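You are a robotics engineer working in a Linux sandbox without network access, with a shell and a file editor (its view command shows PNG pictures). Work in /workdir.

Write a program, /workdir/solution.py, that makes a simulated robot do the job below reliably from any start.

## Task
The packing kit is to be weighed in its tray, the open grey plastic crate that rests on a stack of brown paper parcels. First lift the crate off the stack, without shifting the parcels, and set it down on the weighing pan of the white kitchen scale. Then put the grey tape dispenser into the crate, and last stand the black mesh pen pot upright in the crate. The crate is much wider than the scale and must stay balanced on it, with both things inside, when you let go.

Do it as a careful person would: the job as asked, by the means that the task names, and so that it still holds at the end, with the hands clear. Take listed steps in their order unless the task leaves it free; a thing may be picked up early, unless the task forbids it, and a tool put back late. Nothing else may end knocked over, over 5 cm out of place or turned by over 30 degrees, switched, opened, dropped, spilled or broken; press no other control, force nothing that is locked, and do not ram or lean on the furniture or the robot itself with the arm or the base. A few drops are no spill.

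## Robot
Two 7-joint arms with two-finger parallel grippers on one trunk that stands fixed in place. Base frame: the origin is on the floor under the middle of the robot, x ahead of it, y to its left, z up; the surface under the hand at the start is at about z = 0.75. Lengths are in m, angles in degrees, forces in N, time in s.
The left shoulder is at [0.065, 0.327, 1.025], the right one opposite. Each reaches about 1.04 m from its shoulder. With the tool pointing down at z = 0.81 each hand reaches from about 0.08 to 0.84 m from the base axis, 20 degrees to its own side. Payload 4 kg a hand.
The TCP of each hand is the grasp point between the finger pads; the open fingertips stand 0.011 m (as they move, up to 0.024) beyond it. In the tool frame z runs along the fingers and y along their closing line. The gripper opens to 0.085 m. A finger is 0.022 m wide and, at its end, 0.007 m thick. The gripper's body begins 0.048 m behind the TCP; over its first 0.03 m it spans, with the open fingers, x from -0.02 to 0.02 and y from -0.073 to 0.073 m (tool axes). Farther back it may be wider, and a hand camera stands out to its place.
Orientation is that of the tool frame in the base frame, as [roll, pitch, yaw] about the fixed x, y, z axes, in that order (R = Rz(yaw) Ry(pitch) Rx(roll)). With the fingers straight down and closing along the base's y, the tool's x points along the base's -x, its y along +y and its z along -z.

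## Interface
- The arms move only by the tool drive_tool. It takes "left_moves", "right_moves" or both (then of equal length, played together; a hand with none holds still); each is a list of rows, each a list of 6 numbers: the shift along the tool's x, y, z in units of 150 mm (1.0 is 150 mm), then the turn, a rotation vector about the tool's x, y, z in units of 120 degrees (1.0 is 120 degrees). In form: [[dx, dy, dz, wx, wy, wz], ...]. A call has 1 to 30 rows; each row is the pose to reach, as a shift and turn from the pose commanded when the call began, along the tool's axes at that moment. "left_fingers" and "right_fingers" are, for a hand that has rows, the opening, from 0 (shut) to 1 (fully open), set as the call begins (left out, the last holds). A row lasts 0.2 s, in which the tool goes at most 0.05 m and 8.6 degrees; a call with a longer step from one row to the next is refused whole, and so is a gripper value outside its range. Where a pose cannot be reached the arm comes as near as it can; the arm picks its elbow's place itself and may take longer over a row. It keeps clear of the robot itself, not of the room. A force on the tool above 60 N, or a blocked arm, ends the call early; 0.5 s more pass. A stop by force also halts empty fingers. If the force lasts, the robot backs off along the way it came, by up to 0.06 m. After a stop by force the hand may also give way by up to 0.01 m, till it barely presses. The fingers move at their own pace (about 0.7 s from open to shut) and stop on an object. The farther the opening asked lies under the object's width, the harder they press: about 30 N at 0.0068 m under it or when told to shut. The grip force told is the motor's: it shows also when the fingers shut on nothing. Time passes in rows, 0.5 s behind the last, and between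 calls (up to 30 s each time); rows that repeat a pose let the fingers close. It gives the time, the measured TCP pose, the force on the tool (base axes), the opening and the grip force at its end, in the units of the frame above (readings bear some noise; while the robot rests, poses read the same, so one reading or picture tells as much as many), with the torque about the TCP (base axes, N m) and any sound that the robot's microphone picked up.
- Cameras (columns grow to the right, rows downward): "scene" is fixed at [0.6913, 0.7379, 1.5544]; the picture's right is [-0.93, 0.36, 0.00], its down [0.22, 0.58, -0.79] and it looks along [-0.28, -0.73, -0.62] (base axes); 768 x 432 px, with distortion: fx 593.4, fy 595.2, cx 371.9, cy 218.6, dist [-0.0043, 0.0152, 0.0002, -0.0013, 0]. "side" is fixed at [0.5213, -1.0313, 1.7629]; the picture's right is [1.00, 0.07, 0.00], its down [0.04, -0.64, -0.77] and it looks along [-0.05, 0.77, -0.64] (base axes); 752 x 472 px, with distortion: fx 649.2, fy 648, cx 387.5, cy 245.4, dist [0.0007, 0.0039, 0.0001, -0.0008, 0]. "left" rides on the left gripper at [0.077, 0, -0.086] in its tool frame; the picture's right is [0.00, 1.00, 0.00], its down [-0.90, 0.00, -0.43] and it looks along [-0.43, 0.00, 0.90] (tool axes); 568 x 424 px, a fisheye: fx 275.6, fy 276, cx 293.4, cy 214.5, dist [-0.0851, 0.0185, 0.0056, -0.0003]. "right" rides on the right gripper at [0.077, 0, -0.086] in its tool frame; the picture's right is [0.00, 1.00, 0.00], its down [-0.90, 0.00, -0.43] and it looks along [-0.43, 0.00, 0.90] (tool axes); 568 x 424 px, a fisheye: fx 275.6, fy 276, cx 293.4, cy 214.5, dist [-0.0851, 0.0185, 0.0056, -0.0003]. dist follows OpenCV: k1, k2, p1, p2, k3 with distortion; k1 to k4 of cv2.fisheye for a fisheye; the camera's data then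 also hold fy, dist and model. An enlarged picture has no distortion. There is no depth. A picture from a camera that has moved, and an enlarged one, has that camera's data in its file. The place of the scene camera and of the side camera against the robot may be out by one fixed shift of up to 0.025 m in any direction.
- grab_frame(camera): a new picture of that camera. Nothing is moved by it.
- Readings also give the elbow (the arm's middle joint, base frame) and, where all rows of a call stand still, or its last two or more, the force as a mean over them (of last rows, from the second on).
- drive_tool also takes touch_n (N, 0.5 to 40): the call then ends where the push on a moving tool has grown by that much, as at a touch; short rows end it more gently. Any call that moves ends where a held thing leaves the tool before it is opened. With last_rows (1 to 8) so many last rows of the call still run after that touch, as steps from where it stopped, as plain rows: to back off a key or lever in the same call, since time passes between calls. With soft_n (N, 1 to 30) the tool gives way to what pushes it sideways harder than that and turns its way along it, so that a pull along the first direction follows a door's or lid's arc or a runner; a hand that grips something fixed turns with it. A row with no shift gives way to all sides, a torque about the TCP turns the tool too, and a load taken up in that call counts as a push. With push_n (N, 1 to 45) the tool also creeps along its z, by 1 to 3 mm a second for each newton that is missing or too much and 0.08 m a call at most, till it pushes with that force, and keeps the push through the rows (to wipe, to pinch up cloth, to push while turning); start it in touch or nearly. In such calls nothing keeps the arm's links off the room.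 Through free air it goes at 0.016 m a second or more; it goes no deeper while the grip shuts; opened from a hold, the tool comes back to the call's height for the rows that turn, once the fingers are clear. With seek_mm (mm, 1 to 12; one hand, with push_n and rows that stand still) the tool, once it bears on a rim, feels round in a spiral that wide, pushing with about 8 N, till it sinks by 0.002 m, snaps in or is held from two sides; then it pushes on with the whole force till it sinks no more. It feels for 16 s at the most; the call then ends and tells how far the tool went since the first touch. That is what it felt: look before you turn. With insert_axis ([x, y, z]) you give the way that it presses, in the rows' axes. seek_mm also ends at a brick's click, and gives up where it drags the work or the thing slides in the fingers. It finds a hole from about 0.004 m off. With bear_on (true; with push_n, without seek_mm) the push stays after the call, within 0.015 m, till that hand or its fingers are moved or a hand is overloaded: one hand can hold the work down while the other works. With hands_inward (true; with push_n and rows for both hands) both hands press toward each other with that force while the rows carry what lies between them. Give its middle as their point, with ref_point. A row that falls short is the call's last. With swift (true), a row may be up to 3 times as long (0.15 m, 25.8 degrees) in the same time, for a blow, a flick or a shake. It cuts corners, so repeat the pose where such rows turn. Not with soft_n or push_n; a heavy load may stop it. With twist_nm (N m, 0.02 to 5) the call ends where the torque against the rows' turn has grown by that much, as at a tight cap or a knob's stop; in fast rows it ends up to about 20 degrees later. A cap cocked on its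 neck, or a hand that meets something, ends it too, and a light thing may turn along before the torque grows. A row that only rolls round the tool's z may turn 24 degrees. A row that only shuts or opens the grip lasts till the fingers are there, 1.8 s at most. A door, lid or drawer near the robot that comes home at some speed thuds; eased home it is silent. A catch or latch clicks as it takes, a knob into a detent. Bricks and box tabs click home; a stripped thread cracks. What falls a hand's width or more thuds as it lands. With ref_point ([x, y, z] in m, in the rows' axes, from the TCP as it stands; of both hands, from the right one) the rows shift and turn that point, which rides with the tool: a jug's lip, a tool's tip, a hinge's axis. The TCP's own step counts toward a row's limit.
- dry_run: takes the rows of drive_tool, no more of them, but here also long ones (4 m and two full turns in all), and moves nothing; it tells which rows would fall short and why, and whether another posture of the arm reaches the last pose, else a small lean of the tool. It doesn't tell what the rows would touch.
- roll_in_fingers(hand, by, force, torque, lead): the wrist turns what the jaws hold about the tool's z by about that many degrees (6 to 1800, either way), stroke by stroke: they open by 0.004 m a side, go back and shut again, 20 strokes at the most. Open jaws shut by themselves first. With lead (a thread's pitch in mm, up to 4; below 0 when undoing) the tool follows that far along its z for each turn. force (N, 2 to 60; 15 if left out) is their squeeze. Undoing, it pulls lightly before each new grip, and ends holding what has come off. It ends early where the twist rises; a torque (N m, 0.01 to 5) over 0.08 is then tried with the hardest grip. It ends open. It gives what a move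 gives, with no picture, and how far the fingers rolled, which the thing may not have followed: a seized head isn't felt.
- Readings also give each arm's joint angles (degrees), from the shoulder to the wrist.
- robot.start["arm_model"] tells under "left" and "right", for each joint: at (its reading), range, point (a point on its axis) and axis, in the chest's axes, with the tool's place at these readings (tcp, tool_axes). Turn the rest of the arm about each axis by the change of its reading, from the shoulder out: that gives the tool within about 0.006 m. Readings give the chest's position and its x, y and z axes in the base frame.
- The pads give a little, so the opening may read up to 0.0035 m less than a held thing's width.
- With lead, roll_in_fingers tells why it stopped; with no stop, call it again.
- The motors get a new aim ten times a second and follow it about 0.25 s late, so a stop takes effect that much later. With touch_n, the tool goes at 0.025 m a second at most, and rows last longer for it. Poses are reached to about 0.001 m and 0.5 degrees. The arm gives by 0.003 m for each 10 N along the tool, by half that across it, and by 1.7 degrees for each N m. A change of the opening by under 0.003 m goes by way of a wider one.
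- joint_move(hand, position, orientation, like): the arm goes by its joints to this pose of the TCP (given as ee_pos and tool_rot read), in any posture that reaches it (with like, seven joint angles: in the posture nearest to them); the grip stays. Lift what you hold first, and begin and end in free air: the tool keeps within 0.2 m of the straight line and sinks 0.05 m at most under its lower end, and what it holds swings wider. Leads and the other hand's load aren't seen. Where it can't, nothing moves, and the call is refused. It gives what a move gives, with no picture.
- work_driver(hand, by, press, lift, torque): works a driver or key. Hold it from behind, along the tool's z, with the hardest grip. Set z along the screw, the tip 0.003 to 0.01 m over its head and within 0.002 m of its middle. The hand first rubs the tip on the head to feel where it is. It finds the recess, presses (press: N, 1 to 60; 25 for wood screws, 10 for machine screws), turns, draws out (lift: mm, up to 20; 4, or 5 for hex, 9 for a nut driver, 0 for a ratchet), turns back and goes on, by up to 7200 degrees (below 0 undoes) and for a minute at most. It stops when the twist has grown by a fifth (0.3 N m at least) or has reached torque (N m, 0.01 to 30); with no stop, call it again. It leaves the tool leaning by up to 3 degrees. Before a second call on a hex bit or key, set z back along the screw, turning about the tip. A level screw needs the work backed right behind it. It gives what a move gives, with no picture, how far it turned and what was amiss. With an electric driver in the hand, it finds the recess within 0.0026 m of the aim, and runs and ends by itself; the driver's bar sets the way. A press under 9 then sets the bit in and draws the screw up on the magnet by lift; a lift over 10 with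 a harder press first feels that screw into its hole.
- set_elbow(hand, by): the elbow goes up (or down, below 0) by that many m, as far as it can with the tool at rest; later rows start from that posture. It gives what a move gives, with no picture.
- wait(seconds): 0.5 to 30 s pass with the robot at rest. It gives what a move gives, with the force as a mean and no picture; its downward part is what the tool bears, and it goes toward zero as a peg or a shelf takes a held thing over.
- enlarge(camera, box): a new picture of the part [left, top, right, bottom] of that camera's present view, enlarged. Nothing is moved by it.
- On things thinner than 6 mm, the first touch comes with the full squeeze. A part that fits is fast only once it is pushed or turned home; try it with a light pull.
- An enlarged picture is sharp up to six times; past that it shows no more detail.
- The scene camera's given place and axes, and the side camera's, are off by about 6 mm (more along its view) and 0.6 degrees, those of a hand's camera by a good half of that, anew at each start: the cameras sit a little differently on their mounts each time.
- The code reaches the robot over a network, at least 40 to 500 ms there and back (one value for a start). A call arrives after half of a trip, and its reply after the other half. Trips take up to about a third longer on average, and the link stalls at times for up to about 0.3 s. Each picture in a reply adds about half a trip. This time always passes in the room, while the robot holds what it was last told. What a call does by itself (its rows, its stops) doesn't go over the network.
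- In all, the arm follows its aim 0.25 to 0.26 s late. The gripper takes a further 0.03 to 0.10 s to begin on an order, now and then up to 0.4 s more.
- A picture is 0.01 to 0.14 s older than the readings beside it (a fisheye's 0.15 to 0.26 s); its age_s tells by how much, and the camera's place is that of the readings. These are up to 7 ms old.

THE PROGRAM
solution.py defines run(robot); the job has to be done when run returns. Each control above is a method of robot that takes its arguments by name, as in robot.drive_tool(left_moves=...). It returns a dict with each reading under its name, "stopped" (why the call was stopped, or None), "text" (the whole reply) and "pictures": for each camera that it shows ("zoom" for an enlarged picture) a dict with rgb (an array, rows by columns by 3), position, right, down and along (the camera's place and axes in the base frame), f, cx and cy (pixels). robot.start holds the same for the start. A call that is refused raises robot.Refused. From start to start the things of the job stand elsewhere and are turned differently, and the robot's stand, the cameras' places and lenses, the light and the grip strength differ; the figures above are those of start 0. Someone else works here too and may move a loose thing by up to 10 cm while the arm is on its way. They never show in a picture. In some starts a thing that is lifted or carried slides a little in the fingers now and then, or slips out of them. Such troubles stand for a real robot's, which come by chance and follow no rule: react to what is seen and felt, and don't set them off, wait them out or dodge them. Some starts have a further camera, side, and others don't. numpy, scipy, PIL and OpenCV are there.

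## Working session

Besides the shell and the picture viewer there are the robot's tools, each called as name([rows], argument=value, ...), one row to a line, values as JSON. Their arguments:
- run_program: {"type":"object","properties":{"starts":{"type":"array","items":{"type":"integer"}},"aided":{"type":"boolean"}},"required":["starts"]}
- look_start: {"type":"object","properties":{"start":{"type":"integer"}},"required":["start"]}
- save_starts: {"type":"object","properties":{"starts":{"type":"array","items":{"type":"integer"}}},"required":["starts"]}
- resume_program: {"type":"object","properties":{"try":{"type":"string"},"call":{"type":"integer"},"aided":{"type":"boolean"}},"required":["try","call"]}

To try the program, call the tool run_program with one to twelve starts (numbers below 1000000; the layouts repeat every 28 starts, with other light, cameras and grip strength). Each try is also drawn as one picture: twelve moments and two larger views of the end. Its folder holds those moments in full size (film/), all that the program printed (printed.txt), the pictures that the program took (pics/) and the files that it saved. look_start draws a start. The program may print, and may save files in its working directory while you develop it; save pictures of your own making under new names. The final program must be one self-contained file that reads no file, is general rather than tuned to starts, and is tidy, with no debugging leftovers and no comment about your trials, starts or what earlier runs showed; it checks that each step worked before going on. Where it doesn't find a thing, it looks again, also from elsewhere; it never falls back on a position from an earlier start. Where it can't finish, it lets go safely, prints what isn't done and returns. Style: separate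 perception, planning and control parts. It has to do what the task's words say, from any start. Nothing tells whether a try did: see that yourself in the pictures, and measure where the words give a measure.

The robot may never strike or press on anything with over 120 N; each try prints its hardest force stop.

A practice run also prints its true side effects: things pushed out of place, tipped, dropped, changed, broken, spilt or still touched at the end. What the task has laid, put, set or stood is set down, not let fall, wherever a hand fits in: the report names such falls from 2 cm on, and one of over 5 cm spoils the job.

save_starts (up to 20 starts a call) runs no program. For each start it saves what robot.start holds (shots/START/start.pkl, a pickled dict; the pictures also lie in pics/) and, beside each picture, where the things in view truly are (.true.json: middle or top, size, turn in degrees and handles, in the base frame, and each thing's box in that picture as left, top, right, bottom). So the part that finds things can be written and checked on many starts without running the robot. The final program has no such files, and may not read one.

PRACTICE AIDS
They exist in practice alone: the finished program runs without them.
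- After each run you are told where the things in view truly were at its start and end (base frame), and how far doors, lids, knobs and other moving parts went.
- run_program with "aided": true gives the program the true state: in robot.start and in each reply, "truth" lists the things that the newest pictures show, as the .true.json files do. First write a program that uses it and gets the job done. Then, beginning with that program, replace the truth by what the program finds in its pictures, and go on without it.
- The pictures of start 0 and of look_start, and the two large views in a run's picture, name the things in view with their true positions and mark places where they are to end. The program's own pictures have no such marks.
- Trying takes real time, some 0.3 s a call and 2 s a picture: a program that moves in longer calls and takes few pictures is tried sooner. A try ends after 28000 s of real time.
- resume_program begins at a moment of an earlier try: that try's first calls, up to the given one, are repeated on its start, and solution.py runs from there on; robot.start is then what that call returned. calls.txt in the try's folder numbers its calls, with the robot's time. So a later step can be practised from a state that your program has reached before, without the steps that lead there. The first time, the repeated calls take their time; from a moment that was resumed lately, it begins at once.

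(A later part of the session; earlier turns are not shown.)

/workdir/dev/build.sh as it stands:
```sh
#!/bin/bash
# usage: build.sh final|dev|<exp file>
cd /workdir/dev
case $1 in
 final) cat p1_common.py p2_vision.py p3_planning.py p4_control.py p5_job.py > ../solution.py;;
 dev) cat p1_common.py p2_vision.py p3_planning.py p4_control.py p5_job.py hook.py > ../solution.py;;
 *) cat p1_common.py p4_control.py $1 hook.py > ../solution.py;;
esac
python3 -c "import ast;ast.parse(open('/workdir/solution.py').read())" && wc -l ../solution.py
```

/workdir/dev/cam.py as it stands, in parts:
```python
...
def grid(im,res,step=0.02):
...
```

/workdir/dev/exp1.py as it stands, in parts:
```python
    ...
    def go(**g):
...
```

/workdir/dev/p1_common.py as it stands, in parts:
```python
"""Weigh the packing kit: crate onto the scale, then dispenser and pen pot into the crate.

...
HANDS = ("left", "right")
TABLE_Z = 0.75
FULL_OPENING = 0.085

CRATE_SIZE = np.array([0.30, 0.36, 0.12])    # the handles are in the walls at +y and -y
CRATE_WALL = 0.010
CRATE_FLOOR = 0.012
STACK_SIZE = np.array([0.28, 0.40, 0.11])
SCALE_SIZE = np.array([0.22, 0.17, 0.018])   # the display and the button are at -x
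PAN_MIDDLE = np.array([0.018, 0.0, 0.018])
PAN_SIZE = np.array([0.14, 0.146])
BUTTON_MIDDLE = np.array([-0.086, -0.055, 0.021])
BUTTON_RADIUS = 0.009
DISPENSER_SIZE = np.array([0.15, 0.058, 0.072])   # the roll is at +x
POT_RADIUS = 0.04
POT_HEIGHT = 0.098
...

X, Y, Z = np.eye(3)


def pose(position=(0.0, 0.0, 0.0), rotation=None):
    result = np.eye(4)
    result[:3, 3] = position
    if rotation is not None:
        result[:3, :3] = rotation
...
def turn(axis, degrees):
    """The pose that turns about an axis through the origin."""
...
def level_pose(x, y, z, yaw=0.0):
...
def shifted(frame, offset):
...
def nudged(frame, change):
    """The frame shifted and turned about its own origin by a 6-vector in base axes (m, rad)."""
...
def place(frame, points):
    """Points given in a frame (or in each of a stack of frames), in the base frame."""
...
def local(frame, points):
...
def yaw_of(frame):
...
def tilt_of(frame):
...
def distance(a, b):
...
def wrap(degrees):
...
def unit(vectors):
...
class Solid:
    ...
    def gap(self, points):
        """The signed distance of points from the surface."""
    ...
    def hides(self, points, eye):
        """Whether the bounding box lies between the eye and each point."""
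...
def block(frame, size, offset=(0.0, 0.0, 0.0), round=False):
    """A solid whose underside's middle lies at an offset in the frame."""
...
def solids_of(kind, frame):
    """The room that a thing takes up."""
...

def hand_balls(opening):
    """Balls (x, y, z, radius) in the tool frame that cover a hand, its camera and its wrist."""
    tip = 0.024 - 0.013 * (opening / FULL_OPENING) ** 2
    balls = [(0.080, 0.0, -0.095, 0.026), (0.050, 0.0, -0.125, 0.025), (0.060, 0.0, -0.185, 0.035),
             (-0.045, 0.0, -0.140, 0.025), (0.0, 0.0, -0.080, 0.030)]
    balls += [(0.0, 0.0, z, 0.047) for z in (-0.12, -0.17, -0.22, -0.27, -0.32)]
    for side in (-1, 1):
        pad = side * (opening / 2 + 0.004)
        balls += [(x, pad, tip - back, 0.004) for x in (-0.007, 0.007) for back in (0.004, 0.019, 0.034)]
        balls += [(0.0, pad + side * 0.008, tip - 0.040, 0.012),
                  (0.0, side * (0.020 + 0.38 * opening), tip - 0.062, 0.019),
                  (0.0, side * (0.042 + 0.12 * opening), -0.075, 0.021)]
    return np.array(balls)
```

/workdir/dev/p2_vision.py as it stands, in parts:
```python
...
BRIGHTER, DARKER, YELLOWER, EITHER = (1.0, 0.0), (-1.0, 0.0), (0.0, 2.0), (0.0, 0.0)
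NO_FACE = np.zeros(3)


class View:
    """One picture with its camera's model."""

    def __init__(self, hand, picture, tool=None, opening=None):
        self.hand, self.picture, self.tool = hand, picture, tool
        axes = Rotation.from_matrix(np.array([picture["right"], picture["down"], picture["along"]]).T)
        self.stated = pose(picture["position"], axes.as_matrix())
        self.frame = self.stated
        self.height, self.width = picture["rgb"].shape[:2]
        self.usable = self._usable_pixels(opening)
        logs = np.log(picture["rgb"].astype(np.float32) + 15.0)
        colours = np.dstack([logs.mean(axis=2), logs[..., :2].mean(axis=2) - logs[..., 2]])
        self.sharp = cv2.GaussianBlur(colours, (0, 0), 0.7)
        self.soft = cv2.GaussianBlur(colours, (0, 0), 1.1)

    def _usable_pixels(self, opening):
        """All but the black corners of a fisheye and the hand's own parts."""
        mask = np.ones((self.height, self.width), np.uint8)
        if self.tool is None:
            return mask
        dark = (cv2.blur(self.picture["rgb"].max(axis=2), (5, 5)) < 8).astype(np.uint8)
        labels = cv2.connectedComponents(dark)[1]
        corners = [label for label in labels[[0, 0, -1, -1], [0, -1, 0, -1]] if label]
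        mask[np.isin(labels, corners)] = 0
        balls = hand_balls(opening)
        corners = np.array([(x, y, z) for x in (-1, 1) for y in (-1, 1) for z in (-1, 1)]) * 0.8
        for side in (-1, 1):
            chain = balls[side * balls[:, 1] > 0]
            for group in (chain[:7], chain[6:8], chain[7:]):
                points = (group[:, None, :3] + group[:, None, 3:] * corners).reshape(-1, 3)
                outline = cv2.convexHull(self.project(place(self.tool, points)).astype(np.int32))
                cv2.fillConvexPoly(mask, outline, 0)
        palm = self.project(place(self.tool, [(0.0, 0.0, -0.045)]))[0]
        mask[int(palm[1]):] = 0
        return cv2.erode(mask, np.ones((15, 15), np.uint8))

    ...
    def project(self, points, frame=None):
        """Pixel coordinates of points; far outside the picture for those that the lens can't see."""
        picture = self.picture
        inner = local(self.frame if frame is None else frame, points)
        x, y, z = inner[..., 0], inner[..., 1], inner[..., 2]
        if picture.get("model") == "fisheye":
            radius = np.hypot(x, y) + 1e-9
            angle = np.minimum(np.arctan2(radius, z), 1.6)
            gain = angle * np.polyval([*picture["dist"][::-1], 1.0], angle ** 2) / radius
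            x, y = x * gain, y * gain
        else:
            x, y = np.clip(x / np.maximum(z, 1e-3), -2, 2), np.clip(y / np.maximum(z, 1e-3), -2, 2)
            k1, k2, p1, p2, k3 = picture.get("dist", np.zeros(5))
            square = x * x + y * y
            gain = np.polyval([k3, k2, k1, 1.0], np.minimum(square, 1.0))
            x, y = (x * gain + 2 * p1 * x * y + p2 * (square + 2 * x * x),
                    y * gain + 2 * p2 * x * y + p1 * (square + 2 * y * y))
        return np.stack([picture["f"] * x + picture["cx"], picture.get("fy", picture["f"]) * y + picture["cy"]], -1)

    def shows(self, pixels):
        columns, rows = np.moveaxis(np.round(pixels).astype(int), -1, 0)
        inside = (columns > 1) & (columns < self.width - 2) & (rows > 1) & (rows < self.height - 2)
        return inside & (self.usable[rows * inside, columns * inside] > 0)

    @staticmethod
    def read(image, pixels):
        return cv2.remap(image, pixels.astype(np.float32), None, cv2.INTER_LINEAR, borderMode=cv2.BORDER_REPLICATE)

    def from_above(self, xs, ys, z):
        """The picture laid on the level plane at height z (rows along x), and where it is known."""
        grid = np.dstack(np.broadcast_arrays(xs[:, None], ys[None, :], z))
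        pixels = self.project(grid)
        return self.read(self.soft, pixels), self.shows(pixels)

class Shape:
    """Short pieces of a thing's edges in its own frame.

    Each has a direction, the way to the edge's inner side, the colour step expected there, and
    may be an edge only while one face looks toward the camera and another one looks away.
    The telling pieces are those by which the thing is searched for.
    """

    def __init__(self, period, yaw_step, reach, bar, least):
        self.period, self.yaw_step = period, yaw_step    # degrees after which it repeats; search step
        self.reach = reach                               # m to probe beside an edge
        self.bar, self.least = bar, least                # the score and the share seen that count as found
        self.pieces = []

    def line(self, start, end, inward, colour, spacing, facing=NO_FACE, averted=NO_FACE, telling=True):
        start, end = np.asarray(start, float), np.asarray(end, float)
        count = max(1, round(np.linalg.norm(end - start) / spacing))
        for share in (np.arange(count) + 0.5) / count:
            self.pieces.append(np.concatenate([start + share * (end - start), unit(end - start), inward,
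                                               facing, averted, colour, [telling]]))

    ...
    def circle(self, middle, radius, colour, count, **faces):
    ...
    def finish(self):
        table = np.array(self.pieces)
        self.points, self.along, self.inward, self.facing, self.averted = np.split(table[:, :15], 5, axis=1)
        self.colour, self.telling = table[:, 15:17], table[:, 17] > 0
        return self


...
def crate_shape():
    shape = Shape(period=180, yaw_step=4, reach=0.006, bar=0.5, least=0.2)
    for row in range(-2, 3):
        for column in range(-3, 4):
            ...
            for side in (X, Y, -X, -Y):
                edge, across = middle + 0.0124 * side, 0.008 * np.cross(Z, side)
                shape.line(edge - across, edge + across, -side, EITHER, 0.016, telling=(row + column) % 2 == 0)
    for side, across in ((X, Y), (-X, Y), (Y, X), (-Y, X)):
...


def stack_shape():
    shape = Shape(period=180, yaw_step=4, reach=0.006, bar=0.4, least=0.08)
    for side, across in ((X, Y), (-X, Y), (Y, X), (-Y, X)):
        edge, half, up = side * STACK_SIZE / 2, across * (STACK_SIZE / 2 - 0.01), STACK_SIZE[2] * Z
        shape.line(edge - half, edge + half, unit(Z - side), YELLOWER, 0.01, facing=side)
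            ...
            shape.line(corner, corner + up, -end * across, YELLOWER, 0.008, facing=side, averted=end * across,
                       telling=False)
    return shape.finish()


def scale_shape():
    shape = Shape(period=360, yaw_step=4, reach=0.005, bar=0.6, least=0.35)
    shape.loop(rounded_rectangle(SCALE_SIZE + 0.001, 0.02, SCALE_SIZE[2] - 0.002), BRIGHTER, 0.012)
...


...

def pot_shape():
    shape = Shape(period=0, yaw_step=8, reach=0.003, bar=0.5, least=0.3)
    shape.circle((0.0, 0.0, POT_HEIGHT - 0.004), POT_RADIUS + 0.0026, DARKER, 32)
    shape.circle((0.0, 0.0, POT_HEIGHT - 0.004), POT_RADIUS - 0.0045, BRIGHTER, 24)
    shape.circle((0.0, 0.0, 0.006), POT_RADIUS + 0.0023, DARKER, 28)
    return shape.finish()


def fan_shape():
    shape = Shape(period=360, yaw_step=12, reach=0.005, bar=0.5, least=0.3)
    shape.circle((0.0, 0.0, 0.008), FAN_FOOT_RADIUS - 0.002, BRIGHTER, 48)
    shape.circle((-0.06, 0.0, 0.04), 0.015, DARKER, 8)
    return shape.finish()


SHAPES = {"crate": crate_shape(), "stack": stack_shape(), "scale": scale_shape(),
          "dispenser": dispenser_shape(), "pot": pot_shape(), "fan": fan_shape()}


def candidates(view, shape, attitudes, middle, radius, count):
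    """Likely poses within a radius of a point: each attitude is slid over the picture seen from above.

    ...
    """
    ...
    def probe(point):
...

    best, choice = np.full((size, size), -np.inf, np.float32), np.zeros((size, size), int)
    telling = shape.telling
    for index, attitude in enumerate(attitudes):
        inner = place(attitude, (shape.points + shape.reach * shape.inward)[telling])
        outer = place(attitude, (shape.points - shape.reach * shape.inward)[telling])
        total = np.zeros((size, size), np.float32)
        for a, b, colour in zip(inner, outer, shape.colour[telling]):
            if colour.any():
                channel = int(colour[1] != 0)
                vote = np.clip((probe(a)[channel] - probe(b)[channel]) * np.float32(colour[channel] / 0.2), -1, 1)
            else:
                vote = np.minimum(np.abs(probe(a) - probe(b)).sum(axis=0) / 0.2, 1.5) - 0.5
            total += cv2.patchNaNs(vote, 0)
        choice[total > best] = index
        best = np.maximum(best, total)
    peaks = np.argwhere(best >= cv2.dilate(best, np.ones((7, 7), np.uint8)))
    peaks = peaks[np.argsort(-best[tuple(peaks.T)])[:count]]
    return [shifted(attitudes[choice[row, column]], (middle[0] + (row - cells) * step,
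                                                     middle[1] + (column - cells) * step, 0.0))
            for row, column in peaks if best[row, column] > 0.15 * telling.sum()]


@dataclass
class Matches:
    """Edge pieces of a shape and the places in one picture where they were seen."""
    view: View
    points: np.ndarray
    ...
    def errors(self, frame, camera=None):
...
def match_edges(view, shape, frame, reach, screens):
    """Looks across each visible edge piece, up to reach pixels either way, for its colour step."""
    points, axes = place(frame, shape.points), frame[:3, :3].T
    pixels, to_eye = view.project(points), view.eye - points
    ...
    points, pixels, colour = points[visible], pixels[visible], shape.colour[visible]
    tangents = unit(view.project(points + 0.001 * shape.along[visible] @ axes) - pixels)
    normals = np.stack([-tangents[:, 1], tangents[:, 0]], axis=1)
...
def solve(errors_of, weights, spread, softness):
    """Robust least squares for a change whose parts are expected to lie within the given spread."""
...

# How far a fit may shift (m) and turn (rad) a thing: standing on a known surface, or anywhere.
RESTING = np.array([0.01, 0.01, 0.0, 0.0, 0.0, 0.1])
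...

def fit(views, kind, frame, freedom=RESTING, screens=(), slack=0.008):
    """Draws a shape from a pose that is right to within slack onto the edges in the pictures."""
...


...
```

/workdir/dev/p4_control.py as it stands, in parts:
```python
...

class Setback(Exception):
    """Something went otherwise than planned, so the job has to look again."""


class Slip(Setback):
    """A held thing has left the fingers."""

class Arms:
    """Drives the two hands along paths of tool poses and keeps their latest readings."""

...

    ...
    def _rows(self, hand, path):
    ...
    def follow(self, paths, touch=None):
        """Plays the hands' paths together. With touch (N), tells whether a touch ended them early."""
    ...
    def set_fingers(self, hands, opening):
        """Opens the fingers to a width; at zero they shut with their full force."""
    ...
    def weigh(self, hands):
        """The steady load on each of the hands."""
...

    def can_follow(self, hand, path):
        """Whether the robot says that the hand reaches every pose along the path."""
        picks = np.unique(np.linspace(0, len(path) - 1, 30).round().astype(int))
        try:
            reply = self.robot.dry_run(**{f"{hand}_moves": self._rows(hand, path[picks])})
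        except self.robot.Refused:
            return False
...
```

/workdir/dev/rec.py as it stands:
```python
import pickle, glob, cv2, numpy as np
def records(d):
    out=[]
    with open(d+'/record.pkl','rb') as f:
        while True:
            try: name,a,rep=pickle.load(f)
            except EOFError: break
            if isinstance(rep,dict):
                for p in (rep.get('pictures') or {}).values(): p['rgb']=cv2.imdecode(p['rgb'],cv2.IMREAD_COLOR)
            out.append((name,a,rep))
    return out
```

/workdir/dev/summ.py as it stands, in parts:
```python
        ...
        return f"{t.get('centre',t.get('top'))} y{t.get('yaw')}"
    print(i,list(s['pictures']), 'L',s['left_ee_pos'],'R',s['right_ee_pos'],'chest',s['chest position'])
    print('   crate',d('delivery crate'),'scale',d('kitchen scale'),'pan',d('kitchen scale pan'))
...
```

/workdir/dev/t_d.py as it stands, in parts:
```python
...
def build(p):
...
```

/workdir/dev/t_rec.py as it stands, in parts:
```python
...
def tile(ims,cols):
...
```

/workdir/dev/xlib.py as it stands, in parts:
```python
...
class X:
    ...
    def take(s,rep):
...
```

```bash
cd /workdir
cat > dev/p3_planning.py <<'EOF'
# ======================================================================================
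# Planning: goals, grasps, spots, lookouts and routes
# ======================================================================================

DOWN = turn(Y, 180)                                         # the tool pointing down, closing along y
TABLE = block(pose((0.0, 0.0, TABLE_Z - 1.0)), (4.0, 4.0, 1.0))
CLUTTER = block(pose((0.0, 0.0, TABLE_Z)), (4.0, 4.0, 0.10))  # where small unknown things may stand
BACK_OFF = pose((0.0, 0.0, -0.075))                         # from a grasp to where the hand waits and looks
WALL_BACK_OFF = pose((0.0, 0.0, -0.05))                     # the same for the crate's walls

# Steps from row to row (m).
FREE, LADEN, CAREFUL, GUARDED, CREEPING = 0.035, 0.025, 0.012, 0.005, 0.002


def clearance(frames, balls, solids):
    """For each frame, the least gap between the balls that ride on it and the solids."""
    points = place(frames, balls[:, :3])
    return np.min([(solid.gap(points) - balls[:, 3]).min(axis=-1) for solid in solids], axis=0)


def crowding(gaps, least, ample):
    """A cost that is nothing for an ample gap and endless for one below the least."""
    return np.where(gaps < least, np.inf, 4.0 * (np.maximum(ample - gaps, 0.0) / (ample - least)) ** 2)


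def button_gap(scale, crates):
    """How far the scale's button stays outside the crate's underside."""
    inner = np.einsum("...i,...ij->...j", place(scale, BUTTON_MIDDLE) - crates[..., :3, 3], crates[..., :3, :2])
    return (np.abs(inner) - CRATE_SIZE[:2] / 2).max(axis=-1) - BUTTON_RADIUS


def crate_is_on_pan(things):
    crate, scale = things["crate"], things["scale"]
    offset = np.abs(local(scale, crate[:3, 3]) - PAN_MIDDLE)
    return bool(tilt_of(crate) < 2.5 and offset[2] < 0.008 and np.all(offset[:2] < PAN_SIZE / 2 - 0.005)
                and button_gap(scale, crate) > 0.0)


def is_in_crate(things, kind):
    outline = local(things["crate"], place(things[kind], OUTLINES[kind][:, :3]))
    return bool(np.all(np.abs(outline[:, :2]) < CRATE_SIZE[:2] / 2) and abs(outline[:, 2].min() - CRATE_FLOOR) < 0.012
                and (kind != "pot" or tilt_of(things[kind]) < 10.0))


def plan_berth(things):
    """The crate's pose nearest the pan's middle that leaves the button and the parcels untouched."""
    scale = things["scale"]
    ticks = np.arange(-0.06, 0.061, 0.002)
    offsets = np.array([(x, y, 0.0) for x in ticks for y in ticks if np.hypot(x, y) < 0.065])
    yaws = np.arange(-25.0, 25.1)
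    square_on = 180.0 * round(yaw_of(things["crate"]) / 180.0)
    berths = arrayed([turn(Z, square_on + yaw) for yaw in yaws], place(scale, PAN_MIDDLE + offsets))
    costs = (np.linalg.norm(offsets, axis=1) + 0.00005 * np.abs(yaws)[:, None]).ravel()
    order = np.argsort(costs)
    order = order[button_gap(scale, berths[order]) >= 0.005]
    fixtures = obstacles(things, without=("crate", "scale", *LOOSE))
    for batch in np.array_split(order, len(order) // 500 + 1):
        free = batch[clearance(berths[batch], OUTLINES["crate"], fixtures) >= 0.009]
        if len(free):
            return berths[free[0]]
    raise Setback("there is no room for the crate on the scale")


def rim_grasp(azimuth, radius, height, lean):
    """The tool pinching a rim, leaning along it."""
    crossing = pose((-0.009 * np.sin(np.radians(lean)), radius, height))
    return turn(Z, azimuth) @ crossing @ turn(Y, -lean) @ DOWN @ pose((0.0, 0.0, 0.004))


def both_ways(grasps):
    return np.array([grasp @ turn(Z, roll) for grasp in grasps for roll in (0, 180)])


@dataclass
class Handling:
    grasps: np.ndarray   # tool poses in the thing's frame
    opening: float       # of the fingers on the way in
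    widths: tuple        # the openings that show a proper hold
    touch: float         # N that tell a hand that the thing has been set down


HANDLING = {
    "crate": Handling(both_ways([rim_grasp(azimuth, (CRATE_SIZE[1] - CRATE_WALL) / 2, CRATE_SIZE[2], lean)
                                 for azimuth in (0, 180) for lean in range(-30, 31, 10)]),
                      opening=0.038, widths=(0.005, 0.018), touch=3.0),
    "dispenser": Handling(both_ways([pose((0.0, 0.0, 0.031)) @ DOWN]
                                    + [pose((0.005, 0.0, 0.036)) @ turn(X, roll) @ DOWN for roll in (-90, 90)]),
                          opening=FULL_OPENING, widths=(0.045, 0.078), touch=4.0),
    "pot": Handling(both_ways([rim_grasp(azimuth, POT_RADIUS - 0.002, POT_HEIGHT, lean)
                               for azimuth in range(0, 360, 30) for lean in range(-45, 46, 15)]),
                    opening=0.040, widths=(0.002, 0.020), touch=2.5),
}


class Arm:
    """What one arm can reach, and the ways that its hand can take."""

    def __init__(self, hand, start):
        model = start["arm_model"][hand]
        joints = np.array(model["point"])
        self.hand, self.side = hand, 1 if hand == "left" else -1
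        self.shoulder = joints[1] + start["chest position"]
        self.wrist_back = np.linalg.norm(model["tcp"] - joints[5])
        self.span = np.linalg.norm(joints[3] - joints[1]) + np.linalg.norm(joints[5] - joints[3]) - 0.02
        self.rest = level_pose(0.28, self.side * 0.48, 1.15, self.side * 60) @ DOWN

    def _wrists(self, tools):
        return tools[..., :3, 3] - self.wrist_back * tools[..., :3, 2] - self.shoulder

    def _angles(self, tools):
        """The tool's lean (a rotation vector), its heading, and the wrist's twist that this takes."""
        pointing, wrists = tools[..., :3, 2], self._wrists(tools)
        lean = unit(np.cross(-Z, pointing)) * np.degrees(np.arccos(np.clip(-pointing[..., 2:], -1.0, 1.0)))
        forward = Rotation.from_rotvec(-lean, degrees=True).apply(-tools[..., :3, 0])
        azimuth = np.degrees(np.arctan2(wrists[..., 1], wrists[..., 0]))
        twist = (self.side * (np.degrees(np.arctan2(forward[..., 1], forward[..., 0])) - azimuth) + 60.0) % 360.0 - 60.0
        return lean, azimuth + self.side * twist, twist

    def heading(self, tools):
        return self._angles(tools)[1]

    def strain(self, tools):
        """A cost that grows toward the arm's limits and is endless beyond them."""
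        lean, _, twist = self._angles(tools)
        lean, reach = np.linalg.norm(lean, axis=-1), np.linalg.norm(self._wrists(tools), axis=-1)
        return (crowding(self.span - reach, 0.0, 0.06) + crowding(reach, 0.26, 0.34) + (lean / 35.0) ** 2
                + crowding(np.minimum(twist + 45.0, 290.0 - twist), 0.0, 60.0) + np.where(lean > 65.0, np.inf, 0.0))

    def line(self, start, goal, step):
        """The poses, row by row, from one tool pose to another, turning the way that the wrist can."""
        leans, headings, _ = self._angles(np.array([start, goal]))
        turning = np.linalg.norm(leans[1] - leans[0]) + abs(headings[1] - headings[0])
        count = int(np.ceil(max(distance(start, goal) / step, turning / min(7.0, 250.0 * step + 1.0), 1.0)))
        shares = np.arange(1, count + 1)[:, None] / count
        path = np.tile(np.eye(4), (count, 1, 1))
        path[:, :3, 3] = start[:3, 3] + shares * (goal[:3, 3] - start[:3, 3])
        swing = Rotation.from_rotvec(leans[0] + shares * (leans[1] - leans[0]), degrees=True)
        spin = Rotation.from_rotvec((headings[0] + shares * (headings[1] - headings[0])) * Z, degrees=True)
        path[:, :3, :3] = (swing * spin).as_matrix() @ DOWN[:3, :3]
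        return path

    def _raised(self, tool, height, back):
        """The tool at a height at least, drawn toward the shoulder as far as asked or needed."""
        tool = shifted(tool, max(height - tool[2, 3], 0.0) * Z)
        wrist = self._wrists(tool)
        room = np.sqrt(max((self.span - 0.002) ** 2 - wrist[2] ** 2, 0.0))
        return shifted(tool, -max(np.linalg.norm(wrist[:2]) - room, back) * unit(wrist * (1, 1, 0)))

    def route(self, start, goal, balls, solids, step):
        """The lowest free way up, across and down for the balls that ride on the tool, or None."""
        solids = [*solids, TABLE]
        at_ends = np.minimum(clearance(np.array([start, goal]), balls, solids), 0.008) - 0.002
        for back in (0.0, 0.08, 0.16):
            for height in np.arange(min(start[2, 3], goal[2, 3]), 1.3, 0.015):
                over_start, over_goal = self._raised(start, height, back), self._raised(goal, height, back)
                across = np.concatenate([[over_start], self.line(over_start, over_goal, step)])
                if clearance(across, balls, [*solids, CLUTTER]).min() < 0.025:
                    continue
                up, down = self.line(start, over_start, 0.6 * step), self.line(over_goal, goal, CAREFUL)
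                if (clearance(up, balls, solids).min() >= at_ends[0] and clearance(down, balls, solids).min() >= at_ends[1]
                        and np.all(np.isfinite(self.strain(across[1:])))):
                    return np.concatenate([up, across, [over_goal], down])
        return None

    def lookouts(self, tool, points, solids, eyes_used):
        """Tool poses from which the camera sees the points, the best first and none like an earlier one."""
        target = points.mean(axis=0)
        sideways = unit(np.cross(target - self.shoulder, Z))
        ray = np.array([-0.22, 0.0, 0.975])
        tools = np.array([pose(target) @ turn(sideways, lean) @ turn(Z, heading) @ DOWN @ pose(-CAMERA_PLACE - far * ray)
                          for lean in (0, 15, 30) for heading in range(0, 360, 30) for far in (0.30, 0.36, 0.42)])
        eyes = place(tools, CAMERA_PLACE[None])[:, 0]
        hidden = [np.any([solid.hides(points, eye) for solid in [*solids, TABLE]], axis=0).mean() for eye in eyes]
        costs = (self.strain(tools) + crowding(clearance(tools, hand_balls(FULL_OPENING), [*solids, CLUTTER]), 0.03, 0.06)
                 + 6.0 * np.array(hidden) + np.linalg.norm(tools[:, :3, 3] - tool[:3, 3], axis=1) / 0.3
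                 + np.abs(self.heading(tools) - self.heading(tool)) / 150.0)
        for eye in eyes_used:
            costs += 6.0 * np.exp(-(np.linalg.norm(eyes - eye, axis=1) / 0.08) ** 2)
        return tools[ranked(costs)]

    def grasp_costs(self, tools, opening, solids):
        """What speaks against having the hand at each of these poses, and backed off from it."""
        costs = np.maximum(self.strain(tools), self.strain(shifted(tools, 0.15 * Z)).clip(max=6.0))
        costs[np.isinf(self.strain(tools @ BACK_OFF))] = np.inf
        usable, balls = np.isfinite(costs), hand_balls(opening)
        if usable.any():
            gaps = np.minimum(clearance(tools[usable], balls, solids), clearance(tools[usable] @ BACK_OFF, balls, solids))
            costs[usable] += crowding(gaps, 0.005, 0.03) + crowding(clearance(tools[usable], balls, [TABLE]), 0.003, 0.004)
        return costs


def ranked(costs):
    """The indices of the finite costs, the least first."""
    order = np.argsort(costs)
    return order[np.isfinite(costs[order])]


def arrayed(attitudes, points):
    """Every attitude at every point."""
    frames = np.repeat(np.asarray(attitudes), len(points), axis=0)
    frames[:, :3, 3] += np.tile(points, (len(attitudes), 1))
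    return frames


def wall_grasps(arm, crate, berth):
    """The grasps on the crate's wall at this arm's side that serve for the whole way, the best first."""
    grasps = HANDLING["crate"].grasps
    grasps = grasps[arm.side * ((crate @ grasps)[:, 1, 3] - crate[1, 3]) > 0]
    stations = (crate @ grasps @ WALL_BACK_OFF, level_pose(*berth[:2, 3], crate[2, 3] + 0.03, yaw_of(berth)) @ grasps)
    costs = sum(arm.strain(tools) + np.abs(arm.heading(tools)) / 20.0 for tools in stations)
    return grasps[ranked(costs)]


def crate_line(start, goal, step):
    """The crate's poses, row by row, from one pose to another."""
    change = np.concatenate([goal[:3, 3] - start[:3, 3], Rotation.from_matrix(goal[:3, :3] @ start[:3, :3].T).as_rotvec()])
    count = int(np.ceil(max(distance(start, goal) + 0.2 * np.linalg.norm(change[3:]), 1e-6) / step))
    return np.array([nudged(start, change * row / count) for row in range(1, count + 1)])


def pick_options(arms, things, kind):
    """Each (cost, arm, grasp) by which a loose thing can be taken where it is, the best first."""
    handling, solids, options = HANDLING[kind], obstacles(things, without=(kind,)), []
    for arm in arms:
        costs = arm.grasp_costs(things[kind] @ handling.grasps, handling.opening, solids)
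        options += [(costs[index], arm, handling.grasps[index]) for index in ranked(costs)]
    return sorted(options, key=lambda option: option[0])


def is_in_the_way(arms, things, kind, berth):
    """Whether a loose thing lies in the crate's berth, or so near that it couldn't be taken from there."""
    if is_in_crate(things, kind):
        return False
    options = pick_options(arms, {**things, "crate": berth}, kind)
    return (clearance(things[kind], OUTLINES[kind], [block(berth, CRATE_SIZE + 0.1 * Z, -0.05 * Z)]) < 0.02
            or not options or options[0][0] > 5.0)


def setting_attitudes(things, kind):
    """The ways to stand a loose thing: upright, but for a dispenser that has come to lie on its side."""
    lying = kind == "dispenser" and tilt_of(things[kind]) > 45.0
    posture = postures(kind)[1 if things[kind][2, 1] > 0 else 2] if lying else np.eye(4)
    return [turn(Z, yaw) @ posture for yaw in range(0, 360, 15 if kind == "dispenser" else 30)]


def best_spots(frames, costs):
    order = ranked(costs)[:900]
    return frames[order], costs[order]


def spots_in_crate(things, kind):
    """Places on the crate's floor with their costs: best over the pan, each thing toward its own end."""
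    crate = things["crate"]
    wanted = place(things["scale"], PAN_MIDDLE) + {"dispenser": -0.04, "pot": 0.06}[kind] * Y
    floor = place(crate, [(x, y, CRATE_FLOOR) for x in np.arange(-0.105, 0.11, 0.015) for y in np.arange(-0.135, 0.14, 0.015)])
    frames = arrayed(setting_attitudes(things, kind), floor)
    around = solids_of("crate", crate)[1:] + obstacles(things, without=(kind, "crate", "scale"))
    middles = place(frames, OUTLINES[kind][:, :3].mean(axis=0)[None])[:, 0]
    return best_spots(frames, np.linalg.norm(middles[:, :2] - wanted[:2], axis=1) / 0.03
                      + crowding(clearance(frames, OUTLINES[kind], around), 0.012, 0.03))


def spots_on_table(things, kind, berth, bare):
    """Places on the bare table, out of the crate's way, with their costs."""
    frames = arrayed(setting_attitudes(things, kind), bare.points(0.05))
    room = bare.room_at(place(frames, OUTLINES[kind][:, :3])).min(axis=1)
    frames, room = frames[room > 0.015], room[room > 0.015]
    around = [*obstacles(things, without=(kind,)), block(berth, CRATE_SIZE + 0.1 * Z, -0.05 * Z)]
    return best_spots(frames, np.linalg.norm(frames[:, :3, 3] - things[kind][:3, 3], axis=1) / 0.15
                      + crowding(room, 0.015, 0.04) + crowding(clearance(frames, OUTLINES[kind], around), 0.035, 0.07))


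@dataclass
class Transfer:
    arm: Arm
    grasp: np.ndarray    # the tool in the thing's frame
    spot: np.ndarray     # where the thing is to stand


def plan_transfers(arms, tools, things, kind, spots, kept_free=()):
    """Ways to take a loose thing to one of the spots, the best first."""
    frames, spot_costs = spots
    solids = [*obstacles(things, without=(kind,)), *kept_free]
    options = []
    for pick_cost, arm, grasp in pick_options(arms, things, kind)[:20] if len(frames) else []:
        taking, setting = arm.heading(things[kind] @ grasp), arm.heading(frames @ grasp)
        costs = (pick_cost + spot_costs + arm.grasp_costs(frames @ grasp, HANDLING[kind].opening, solids)
                 + np.abs(setting - taking) / 120.0 + abs(taking - arm.heading(tools[arm.hand])) / 240.0)
        options += [(costs[index], Transfer(arm, grasp, frames[index])) for index in ranked(costs)[:1]]
    return [transfer for _, transfer in sorted(options, key=lambda option: option[0])]


def patch_around(point):
    """Points a little above the table, round a place that is to be looked at."""
    ticks = np.linspace(-0.08, 0.08, 5)
    return np.array([(point[0] + x, point[1] + y, TABLE_Z + 0.05) for x in ticks for y in ticks])


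def next_place_to_search(views, solids, near):
    """The place on the table that the views have shown least, the nearer to a point the better."""
    def promise(point):
        patch = patch_around(point)
        unseen = np.all([solid.gap(patch) > 0.03 for solid in [*solids, TABLE]], axis=0).astype(float)
        for view in views:
            unseen[view.sees(patch, solids) & (np.linalg.norm(patch - view.eye, axis=1) < 0.5)] *= 0.2
        return unseen.mean() / (0.3 + np.linalg.norm(point - near[:2]))

    return max((np.array([x, y]) for x in (0.35, 0.55, 0.75) for y in np.arange(-0.6, 0.61, 0.15)), key=promise)


EOF
python3 - <<'EOF'
p='/workdir/dev/p1_common.py'; s=open(p).read()
def rep(a,b):
    global s
    assert a in s,a; s=s.replace(a,b)
rep('''TABLE_Z = 0.75
''','''LOOSE = ("dispenser", "pot")
TABLE_Z = 0.75
''')
rep('''FULL_OPENING = 0.085
''','''FULL_OPENING = 0.085
CAMERA_PLACE = np.array([0.077, 0.0, -0.086])   # in the tool frame
''')
rep('''X, Y, Z = np.eye(3)

''','''X, Y, Z = np.eye(3)


class Setback(Exception):
    """Something went otherwise than planned, so the job has to look again."""

''')
rep('''def hand_balls(opening):''','''def obstacles(things, without=()):
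    return [solid for kind, frame in things.items() if kind not in without for solid in solids_of(kind, frame)]


def outline_of(kind):
    """Points round a thing in its own frame, as balls (x, y, z, radius) of no size."""
    if kind == "pot":
        angles = np.radians(np.arange(0, 360, 22.5))
        ring, heights = POT_RADIUS * np.stack([np.cos(angles), np.sin(angles)], axis=1), (0.0, POT_HEIGHT)
    else:
        size, count = (CRATE_SIZE, 40) if kind == "crate" else (DISPENSER_SIZE, 6)
        corners = np.array([(1, 1), (-1, 1), (-1, -1), (1, -1)]) * size[:2] / 2
        ring = np.linspace(corners, np.roll(corners, -1, axis=0), count, endpoint=False).reshape(-1, 2)
        heights = (0.0, size[2])
    return np.array([(x, y, z, 0.0) for x, y in ring for z in heights])


OUTLINES = {kind: outline_of(kind) for kind in ("crate", *LOOSE)}


def postures(kind):
    """The ways in which a thing can rest on the plane z = 0: upright first, then on its sides."""
    if kind == "pot":
        return [np.eye(4), pose((-POT_HEIGHT / 2, 0.0, POT_RADIUS)) @ turn(Y, 90)]
    if kind == "dispenser":
        return [np.eye(4)] + [pose((0.0, 0.0, DISPENSER_SIZE[1] / 2)) @ turn(X, roll) @ pose(-DISPENSER_SIZE * Z / 2)
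                              for roll in (90, -90)]
    return [np.eye(4)]


def hand_solid(tool):
    """The room that a whole hand takes up."""
    return block(tool, (0.2, 0.2, 0.4), (0.01, 0.0, -0.375), round=True)


def hand_balls(opening):''')
s=s.rstrip('\n')+'\n\n\n'
open(p,'w').write(s)
p='/workdir/dev/p4_control.py'; s=open(p).read()
rep('''class Setback(Exception):
    """Something went otherwise than planned, so the job has to look again."""


''','')
open(p,'w').write(s)
EOF
```

```text
(no output)
```

```bash
cd /workdir && python3 - <<'EOF'
p='dev/p2_vision.py'; s=open(p).read()
def rep(a,b,n=1):
    global s
    assert a in s,a; s=s.replace(a,b)
# view
rep('''    def __init__(self, hand, picture, tool=None, opening=None):''','''    def __init__(self, hand, picture, tool, opening):''')
rep('''        if self.tool is None:
            return mask
''','')
i=s.index('        if picture.get("model") == "fisheye":'); j=s.index('    def shows(self')
s=s[:i]+'''        radius = np.hypot(x, y) + 1e-9
        angle = np.minimum(np.arctan2(radius, z), 1.6)
        gain = angle * np.polyval([*picture["dist"][::-1], 1.0], angle ** 2) / radius
        return np.stack([picture["f"] * gain * x + picture["cx"], picture["fy"] * gain * y + picture["cy"]], axis=-1)

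'''+s[j:]
rep('''    @staticmethod
    def read(''','''    def sees(self, points, screens):
        """Which points are in the picture and behind none of the screens."""
        visible = self.shows(self.project(points))
        for screen in screens:
            visible &= ~screen.hides(points, self.eye)
        return visible

    @staticmethod
    def read(''')
# shape roles
rep('''NO_FACE = np.zeros(3)
''','''NO_FACE = np.zeros(3)

# What an edge piece serves for.
SEARCH, FIT, BOTH = 1, 2, 3

# How far a fit may shift (m) and turn (rad) a thing on a known surface, a thing anywhere, a camera.
RESTING = np.array([0.01, 0.01, 0.0, 0.0, 0.0, 0.1])
ANYHOW = np.array([0.01, 0.01, 0.005, 0.05, 0.05, 0.1])
MOUNT_ERROR = np.array([0.004, 0.004, 0.004, 0.005, 0.005, 0.005])
''')
i=s.index('# How far a fit may shift (m) and turn (rad) a thing: standing'); j=s.index('def fit(')
s=s[:i]+s[j:]
rep("    The telling pieces are those by which the thing is searched for.\n","")
rep("averted=NO_FACE, telling=True):","averted=NO_FACE, use=BOTH):")
rep("colour, [telling]]))","colour, [use]]))")
rep('''        self.colour, self.telling = table[:, 15:17], table[:, 17] > 0
        return self
''','''        self.colour = table[:, 15:17]
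        self.searched, self.fitted = table[:, 17] != FIT, table[:, 17] != SEARCH
        return self

    def visible(self, view, frame, screens):
        """Which pieces the view shows with the thing at this pose."""
        to_eye = local(frame, view.eye) - self.points
        return (view.sees(place(frame, self.points), screens) & (np.sum(self.facing * to_eye, axis=1) >= 0)
                & (np.sum(self.averted * to_eye, axis=1) <= 0))
''')
rep("telling=(row + column) % 2 == 0)","use=FIT if (row + column) % 2 else BOTH)")
s=s.replace("telling=False","use=FIT")
rep('''    def __init__(self, period, yaw_step, reach, bar, least):''','''    def __init__(self, period, yaw_step, reach, bar, least, freedom=RESTING):''')
rep('''        self.pieces = []
''','''        self.freedom = freedom
        self.pieces = []
''')
rep("reach=0.006, bar=0.5, least=0.2)","reach=0.006, bar=0.6, least=0.2, freedom=ANYHOW)")
rep("across * (STACK_SIZE / 2 - 0.01)","across * (STACK_SIZE / 2 - 0.002)")
rep("reach=0.006, bar=0.4, least=0.08)","reach=0.006, bar=0.5, least=0.05)")
rep("reach=0.005, bar=0.6, least=0.35)","reach=0.005, bar=0.7, least=0.2)")
i=s.index('def pot_shape'); j=s.index('def fan_shape')
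s=s[:i]+'''def pot_shape():
    shape = Shape(period=0, yaw_step=8, reach=0.003, bar=0.55, least=0.15)
    shape.circle((0.0, 0.0, POT_HEIGHT - 0.004), POT_RADIUS + 0.0026, DARKER, 32, use=SEARCH)
    shape.circle((0.0, 0.0, POT_HEIGHT - 0.004), POT_RADIUS - 0.0045, BRIGHTER, 24, use=SEARCH)
    shape.circle((0.0, 0.0, 0.006), POT_RADIUS + 0.0023, DARKER, 28, use=SEARCH)
    for angle in np.radians(np.arange(0, 360, 10)):
        out = np.array([np.cos(angle), np.sin(angle), 0.0])
        for radius, z, inward, faces in POT_EDGES(out):
            middle, half = radius * out + z * Z, 0.002 * np.cross(Z, out)
            shape.line(middle - half, middle + half, unit(inward), DARKER, np.inf, use=FIT, **faces)
    return shape.finish()


def POT_EDGES(out):
    return ((0.0405, 0.098, -out - Z, {"averted": out}), (0.0405, 0.090, Z - out, {"facing": out}),
            (0.0375, 0.098, out - Z, {"facing": out}), (0.0375, 0.090, out + Z, {"averted": out}),
            (0.0405, 0.001, Z - out, {"facing": out}), (0.0405, 0.008, -out - Z, {"averted": out}))


'''+s[j:]
# candidates
rep('''def candidates(view, shape, attitudes, middle, radius, count):''','''def candidates(view, shape, attitudes, middle, radius, screens, count=5):''')
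i=s.index('    best, choice = np.full'); j=s.index('@dataclass\nclass Matches')
s=s[:i]+'''    best, choice = np.full((size, size), -np.inf, np.float32), np.zeros((size, size), int)
    narrow = radius < 0.3 * np.linalg.norm(view.eye - (middle[0], middle[1], attitudes[0][2, 3]))
    for index, attitude in enumerate(attitudes):
        voting = shape.searched
        if narrow:
            voting = voting & shape.visible(view, shifted(attitude, (middle[0], middle[1], 0.0)), screens)
        inner = place(attitude, (shape.points + shape.reach * shape.inward)[voting])
        outer = place(attitude, (shape.points - shape.reach * shape.inward)[voting])
        total = np.full((size, size), -0.15 * voting.sum(), np.float32)
        for a, b, colour in zip(inner, outer, shape.colour[voting]):
            if colour.any():
                channel = int(colour[1] != 0)
                vote = np.clip((probe(a)[channel] - probe(b)[channel]) * np.float32(colour[channel] / 0.2), -1, 1)
            else:
                vote = np.minimum(np.abs(probe(a) - probe(b)).sum(axis=0) / 0.2, 1.5) - 0.5
            total += cv2.patchNaNs(vote, 0)
        choice[total > best] = index
        best = np.maximum(best, total)
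    peaks = np.argwhere((best >= cv2.dilate(best, np.ones((7, 7), np.uint8))) & (best > 0))
    peaks = peaks[np.argsort(-best[tuple(peaks.T)])[:count]]
    return [shifted(attitudes[choice[row, column]], (middle[0] + (row - cells) * step,
                                                     middle[1] + (column - cells) * step, 0.0))
            for row, column in peaks]


'''+s[j:]
i=s.index('    points, axes = place(frame, shape.points)'); j=s.index('    tangents = unit(')
s=s[:i]+'''    visible = shape.fitted & shape.visible(view, frame, screens)
    if visible.sum() < 12:
        return None
    points, axes, colour = place(frame, shape.points[visible]), frame[:3, :3].T, shape.colour[visible]
    pixels = view.project(points)
'''+s[j:]
i=s.index('@dataclass\nclass Sighting')
s=s[:i]+'''@dataclass
class Sighting:
    kind: str
    frame: np.ndarray
    score: float      # the share of the visible edge pieces that the picture bears out
    seen: float       # the share of all edge pieces that it bears out
    matches: Matches

    @property
    def convincing(self):
        return self.score >= SHAPES[self.kind].bar and self.seen >= SHAPES[self.kind].least

    @property
    def merit(self):
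        return self.score * np.sqrt(self.seen)


def fit(view, kind, frame, screens, freedom=None, slack=0.008):
    """Draws a shape, from a pose that is right to within slack, onto the edges in a picture."""
    shape = SHAPES[kind]
    freedom = shape.freedom if freedom is None else freedom
    scale = view.picture["f"] / np.linalg.norm(view.eye - frame[:3, 3])
    for share in (1.0, 1.0, 0.6, 0.35, 0.2, 0.0):
        own_walls = solids_of(kind, frame)[1:] if kind == "crate" else []
        matches = match_edges(view, shape, frame, max(share * slack * scale, 0.0015 * scale, 2.0), [*screens, *own_walls])
        if matches is None:
            return Sighting(kind, frame, 0.0, 0.0, None)
        softness = max(0.3 * share * slack * scale, 0.0008 * scale, 1.0)
        frame = nudged(frame, solve(lambda change: matches.errors(nudged(frame, change)), matches.weights, freedom, softness))
    borne_out = matches.weights * np.exp(-0.5 * (matches.errors(frame) / (1.3 * softness)) ** 2)
    return Sighting(kind, frame, borne_out.mean(), borne_out.sum() / shape.fitted.sum(), matches)


def best_of(sightings):
    convincing = [sighting for sighting in sightings if sighting is not None and sighting.convincing]
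    return max(convincing, key=lambda sighting: sighting.merit, default=None)


def support_height(things, point):
    """The height of the topmost surface at a point: the table, the parcels, the scale or the crate's floor."""
    surfaces = (("stack", STACK_SIZE, STACK_SIZE[2]), ("scale", SCALE_SIZE, SCALE_SIZE[2]), ("crate", CRATE_SIZE, CRATE_FLOOR))
    return max([TABLE_Z] + [things[kind][2, 3] + top for kind, size, top in surfaces if kind in things
                            and np.all(np.abs(local(things[kind], (*point[:2], things[kind][2, 3]))[:2]) < size[:2] / 2)])


def sightings_near(view, kind, things, middle, radius, posture):
    """Fits of a thing within a radius of a point, on each surface that it can stand on there."""
    shape = SHAPES[kind]
    others = {name: frame for name, frame in things.items() if name != kind}
    screens = obstacles(others)
    if kind in LOOSE:
        ticks = np.linspace(-radius, radius, 9)
        heights = {support_height(others, (middle[0] + x, middle[1] + y)) for x in ticks for y in ticks}
    elif kind == "crate":
        heights = {things[kind][2, 3]} if kind in things else {TABLE_Z + STACK_SIZE[2], TABLE_Z + SCALE_SIZE[2]}
    else:
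        heights = {TABLE_Z}
    period = shape.period if tilt_of(posture) < 45.0 else 360
    yaws = np.arange(-period / 2, period / 2, shape.yaw_step) if period else [0.0]
    for z in heights:
        for start in candidates(view, shape, [level_pose(0.0, 0.0, z, yaw) @ posture for yaw in yaws], middle, radius, screens):
            if kind in LOOSE and support_height(others, start[:3, 3]) != z:
                continue
            yield fit(view, kind, start, screens)
            if kind == "crate":    # its holes lie off its middle, so it matters which way round it stands
                yield fit(view, kind, start @ pose(-0.006 * X) @ turn(Z, 180), screens)


def recognise(view, kind, things, middle, radius):
    """The best convincing sighting of a thing within a radius of a point, upright if possible; or None."""
    for posture in postures(kind):
        sighting = best_of(sightings_near(view, kind, things, middle, radius, posture))
        if sighting is not None:
            return sighting
    return None


class Eyes:
    """The two hand cameras, with the errors of their mounts and the views that they have taken."""

    def __init__(self, robot, body):
        self.robot, self.body = robot, body
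        self.mounts = {hand: np.eye(4) for hand in HANDS}
        self.views = []
        for hand in HANDS:
            self._keep(hand, robot.start["pictures"][hand])

    def _keep(self, hand, picture):
        view = View(hand, picture, self.body.tool(hand), self.body.opening(hand))
        view.frame = view.stated @ self.mounts[hand]
        self.views.append(view)
        return view

    def look(self, hand):
        return self._keep(hand, self.robot.grab_frame(camera=hand)["pictures"][hand])

    def calibrate(self, things):
        """Finds the mounts' errors from all views so far, and returns the things' corrected poses.

        The things must have stood still, level and at known heights, while the hands turned.
        """
        for _ in range(2):
            sightings = [recognise(view, kind, things, frame[:3, 3], 0.025) for view in self.views for kind, frame in things.items()]
            matches = [(sighting.kind, sighting.matches) for sighting in sightings if sighting is not None]

            def unpack(change):
                parts = change.reshape(-1, 6)
                return ({hand: self.mounts[hand] @ nudged(np.eye(4), part) for hand, part in zip(HANDS, parts)},
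                        {kind: nudged(things[kind], part) for kind, part in zip(things, parts[len(HANDS):])})

            def errors_of(change):
                mounts, frames = unpack(change)
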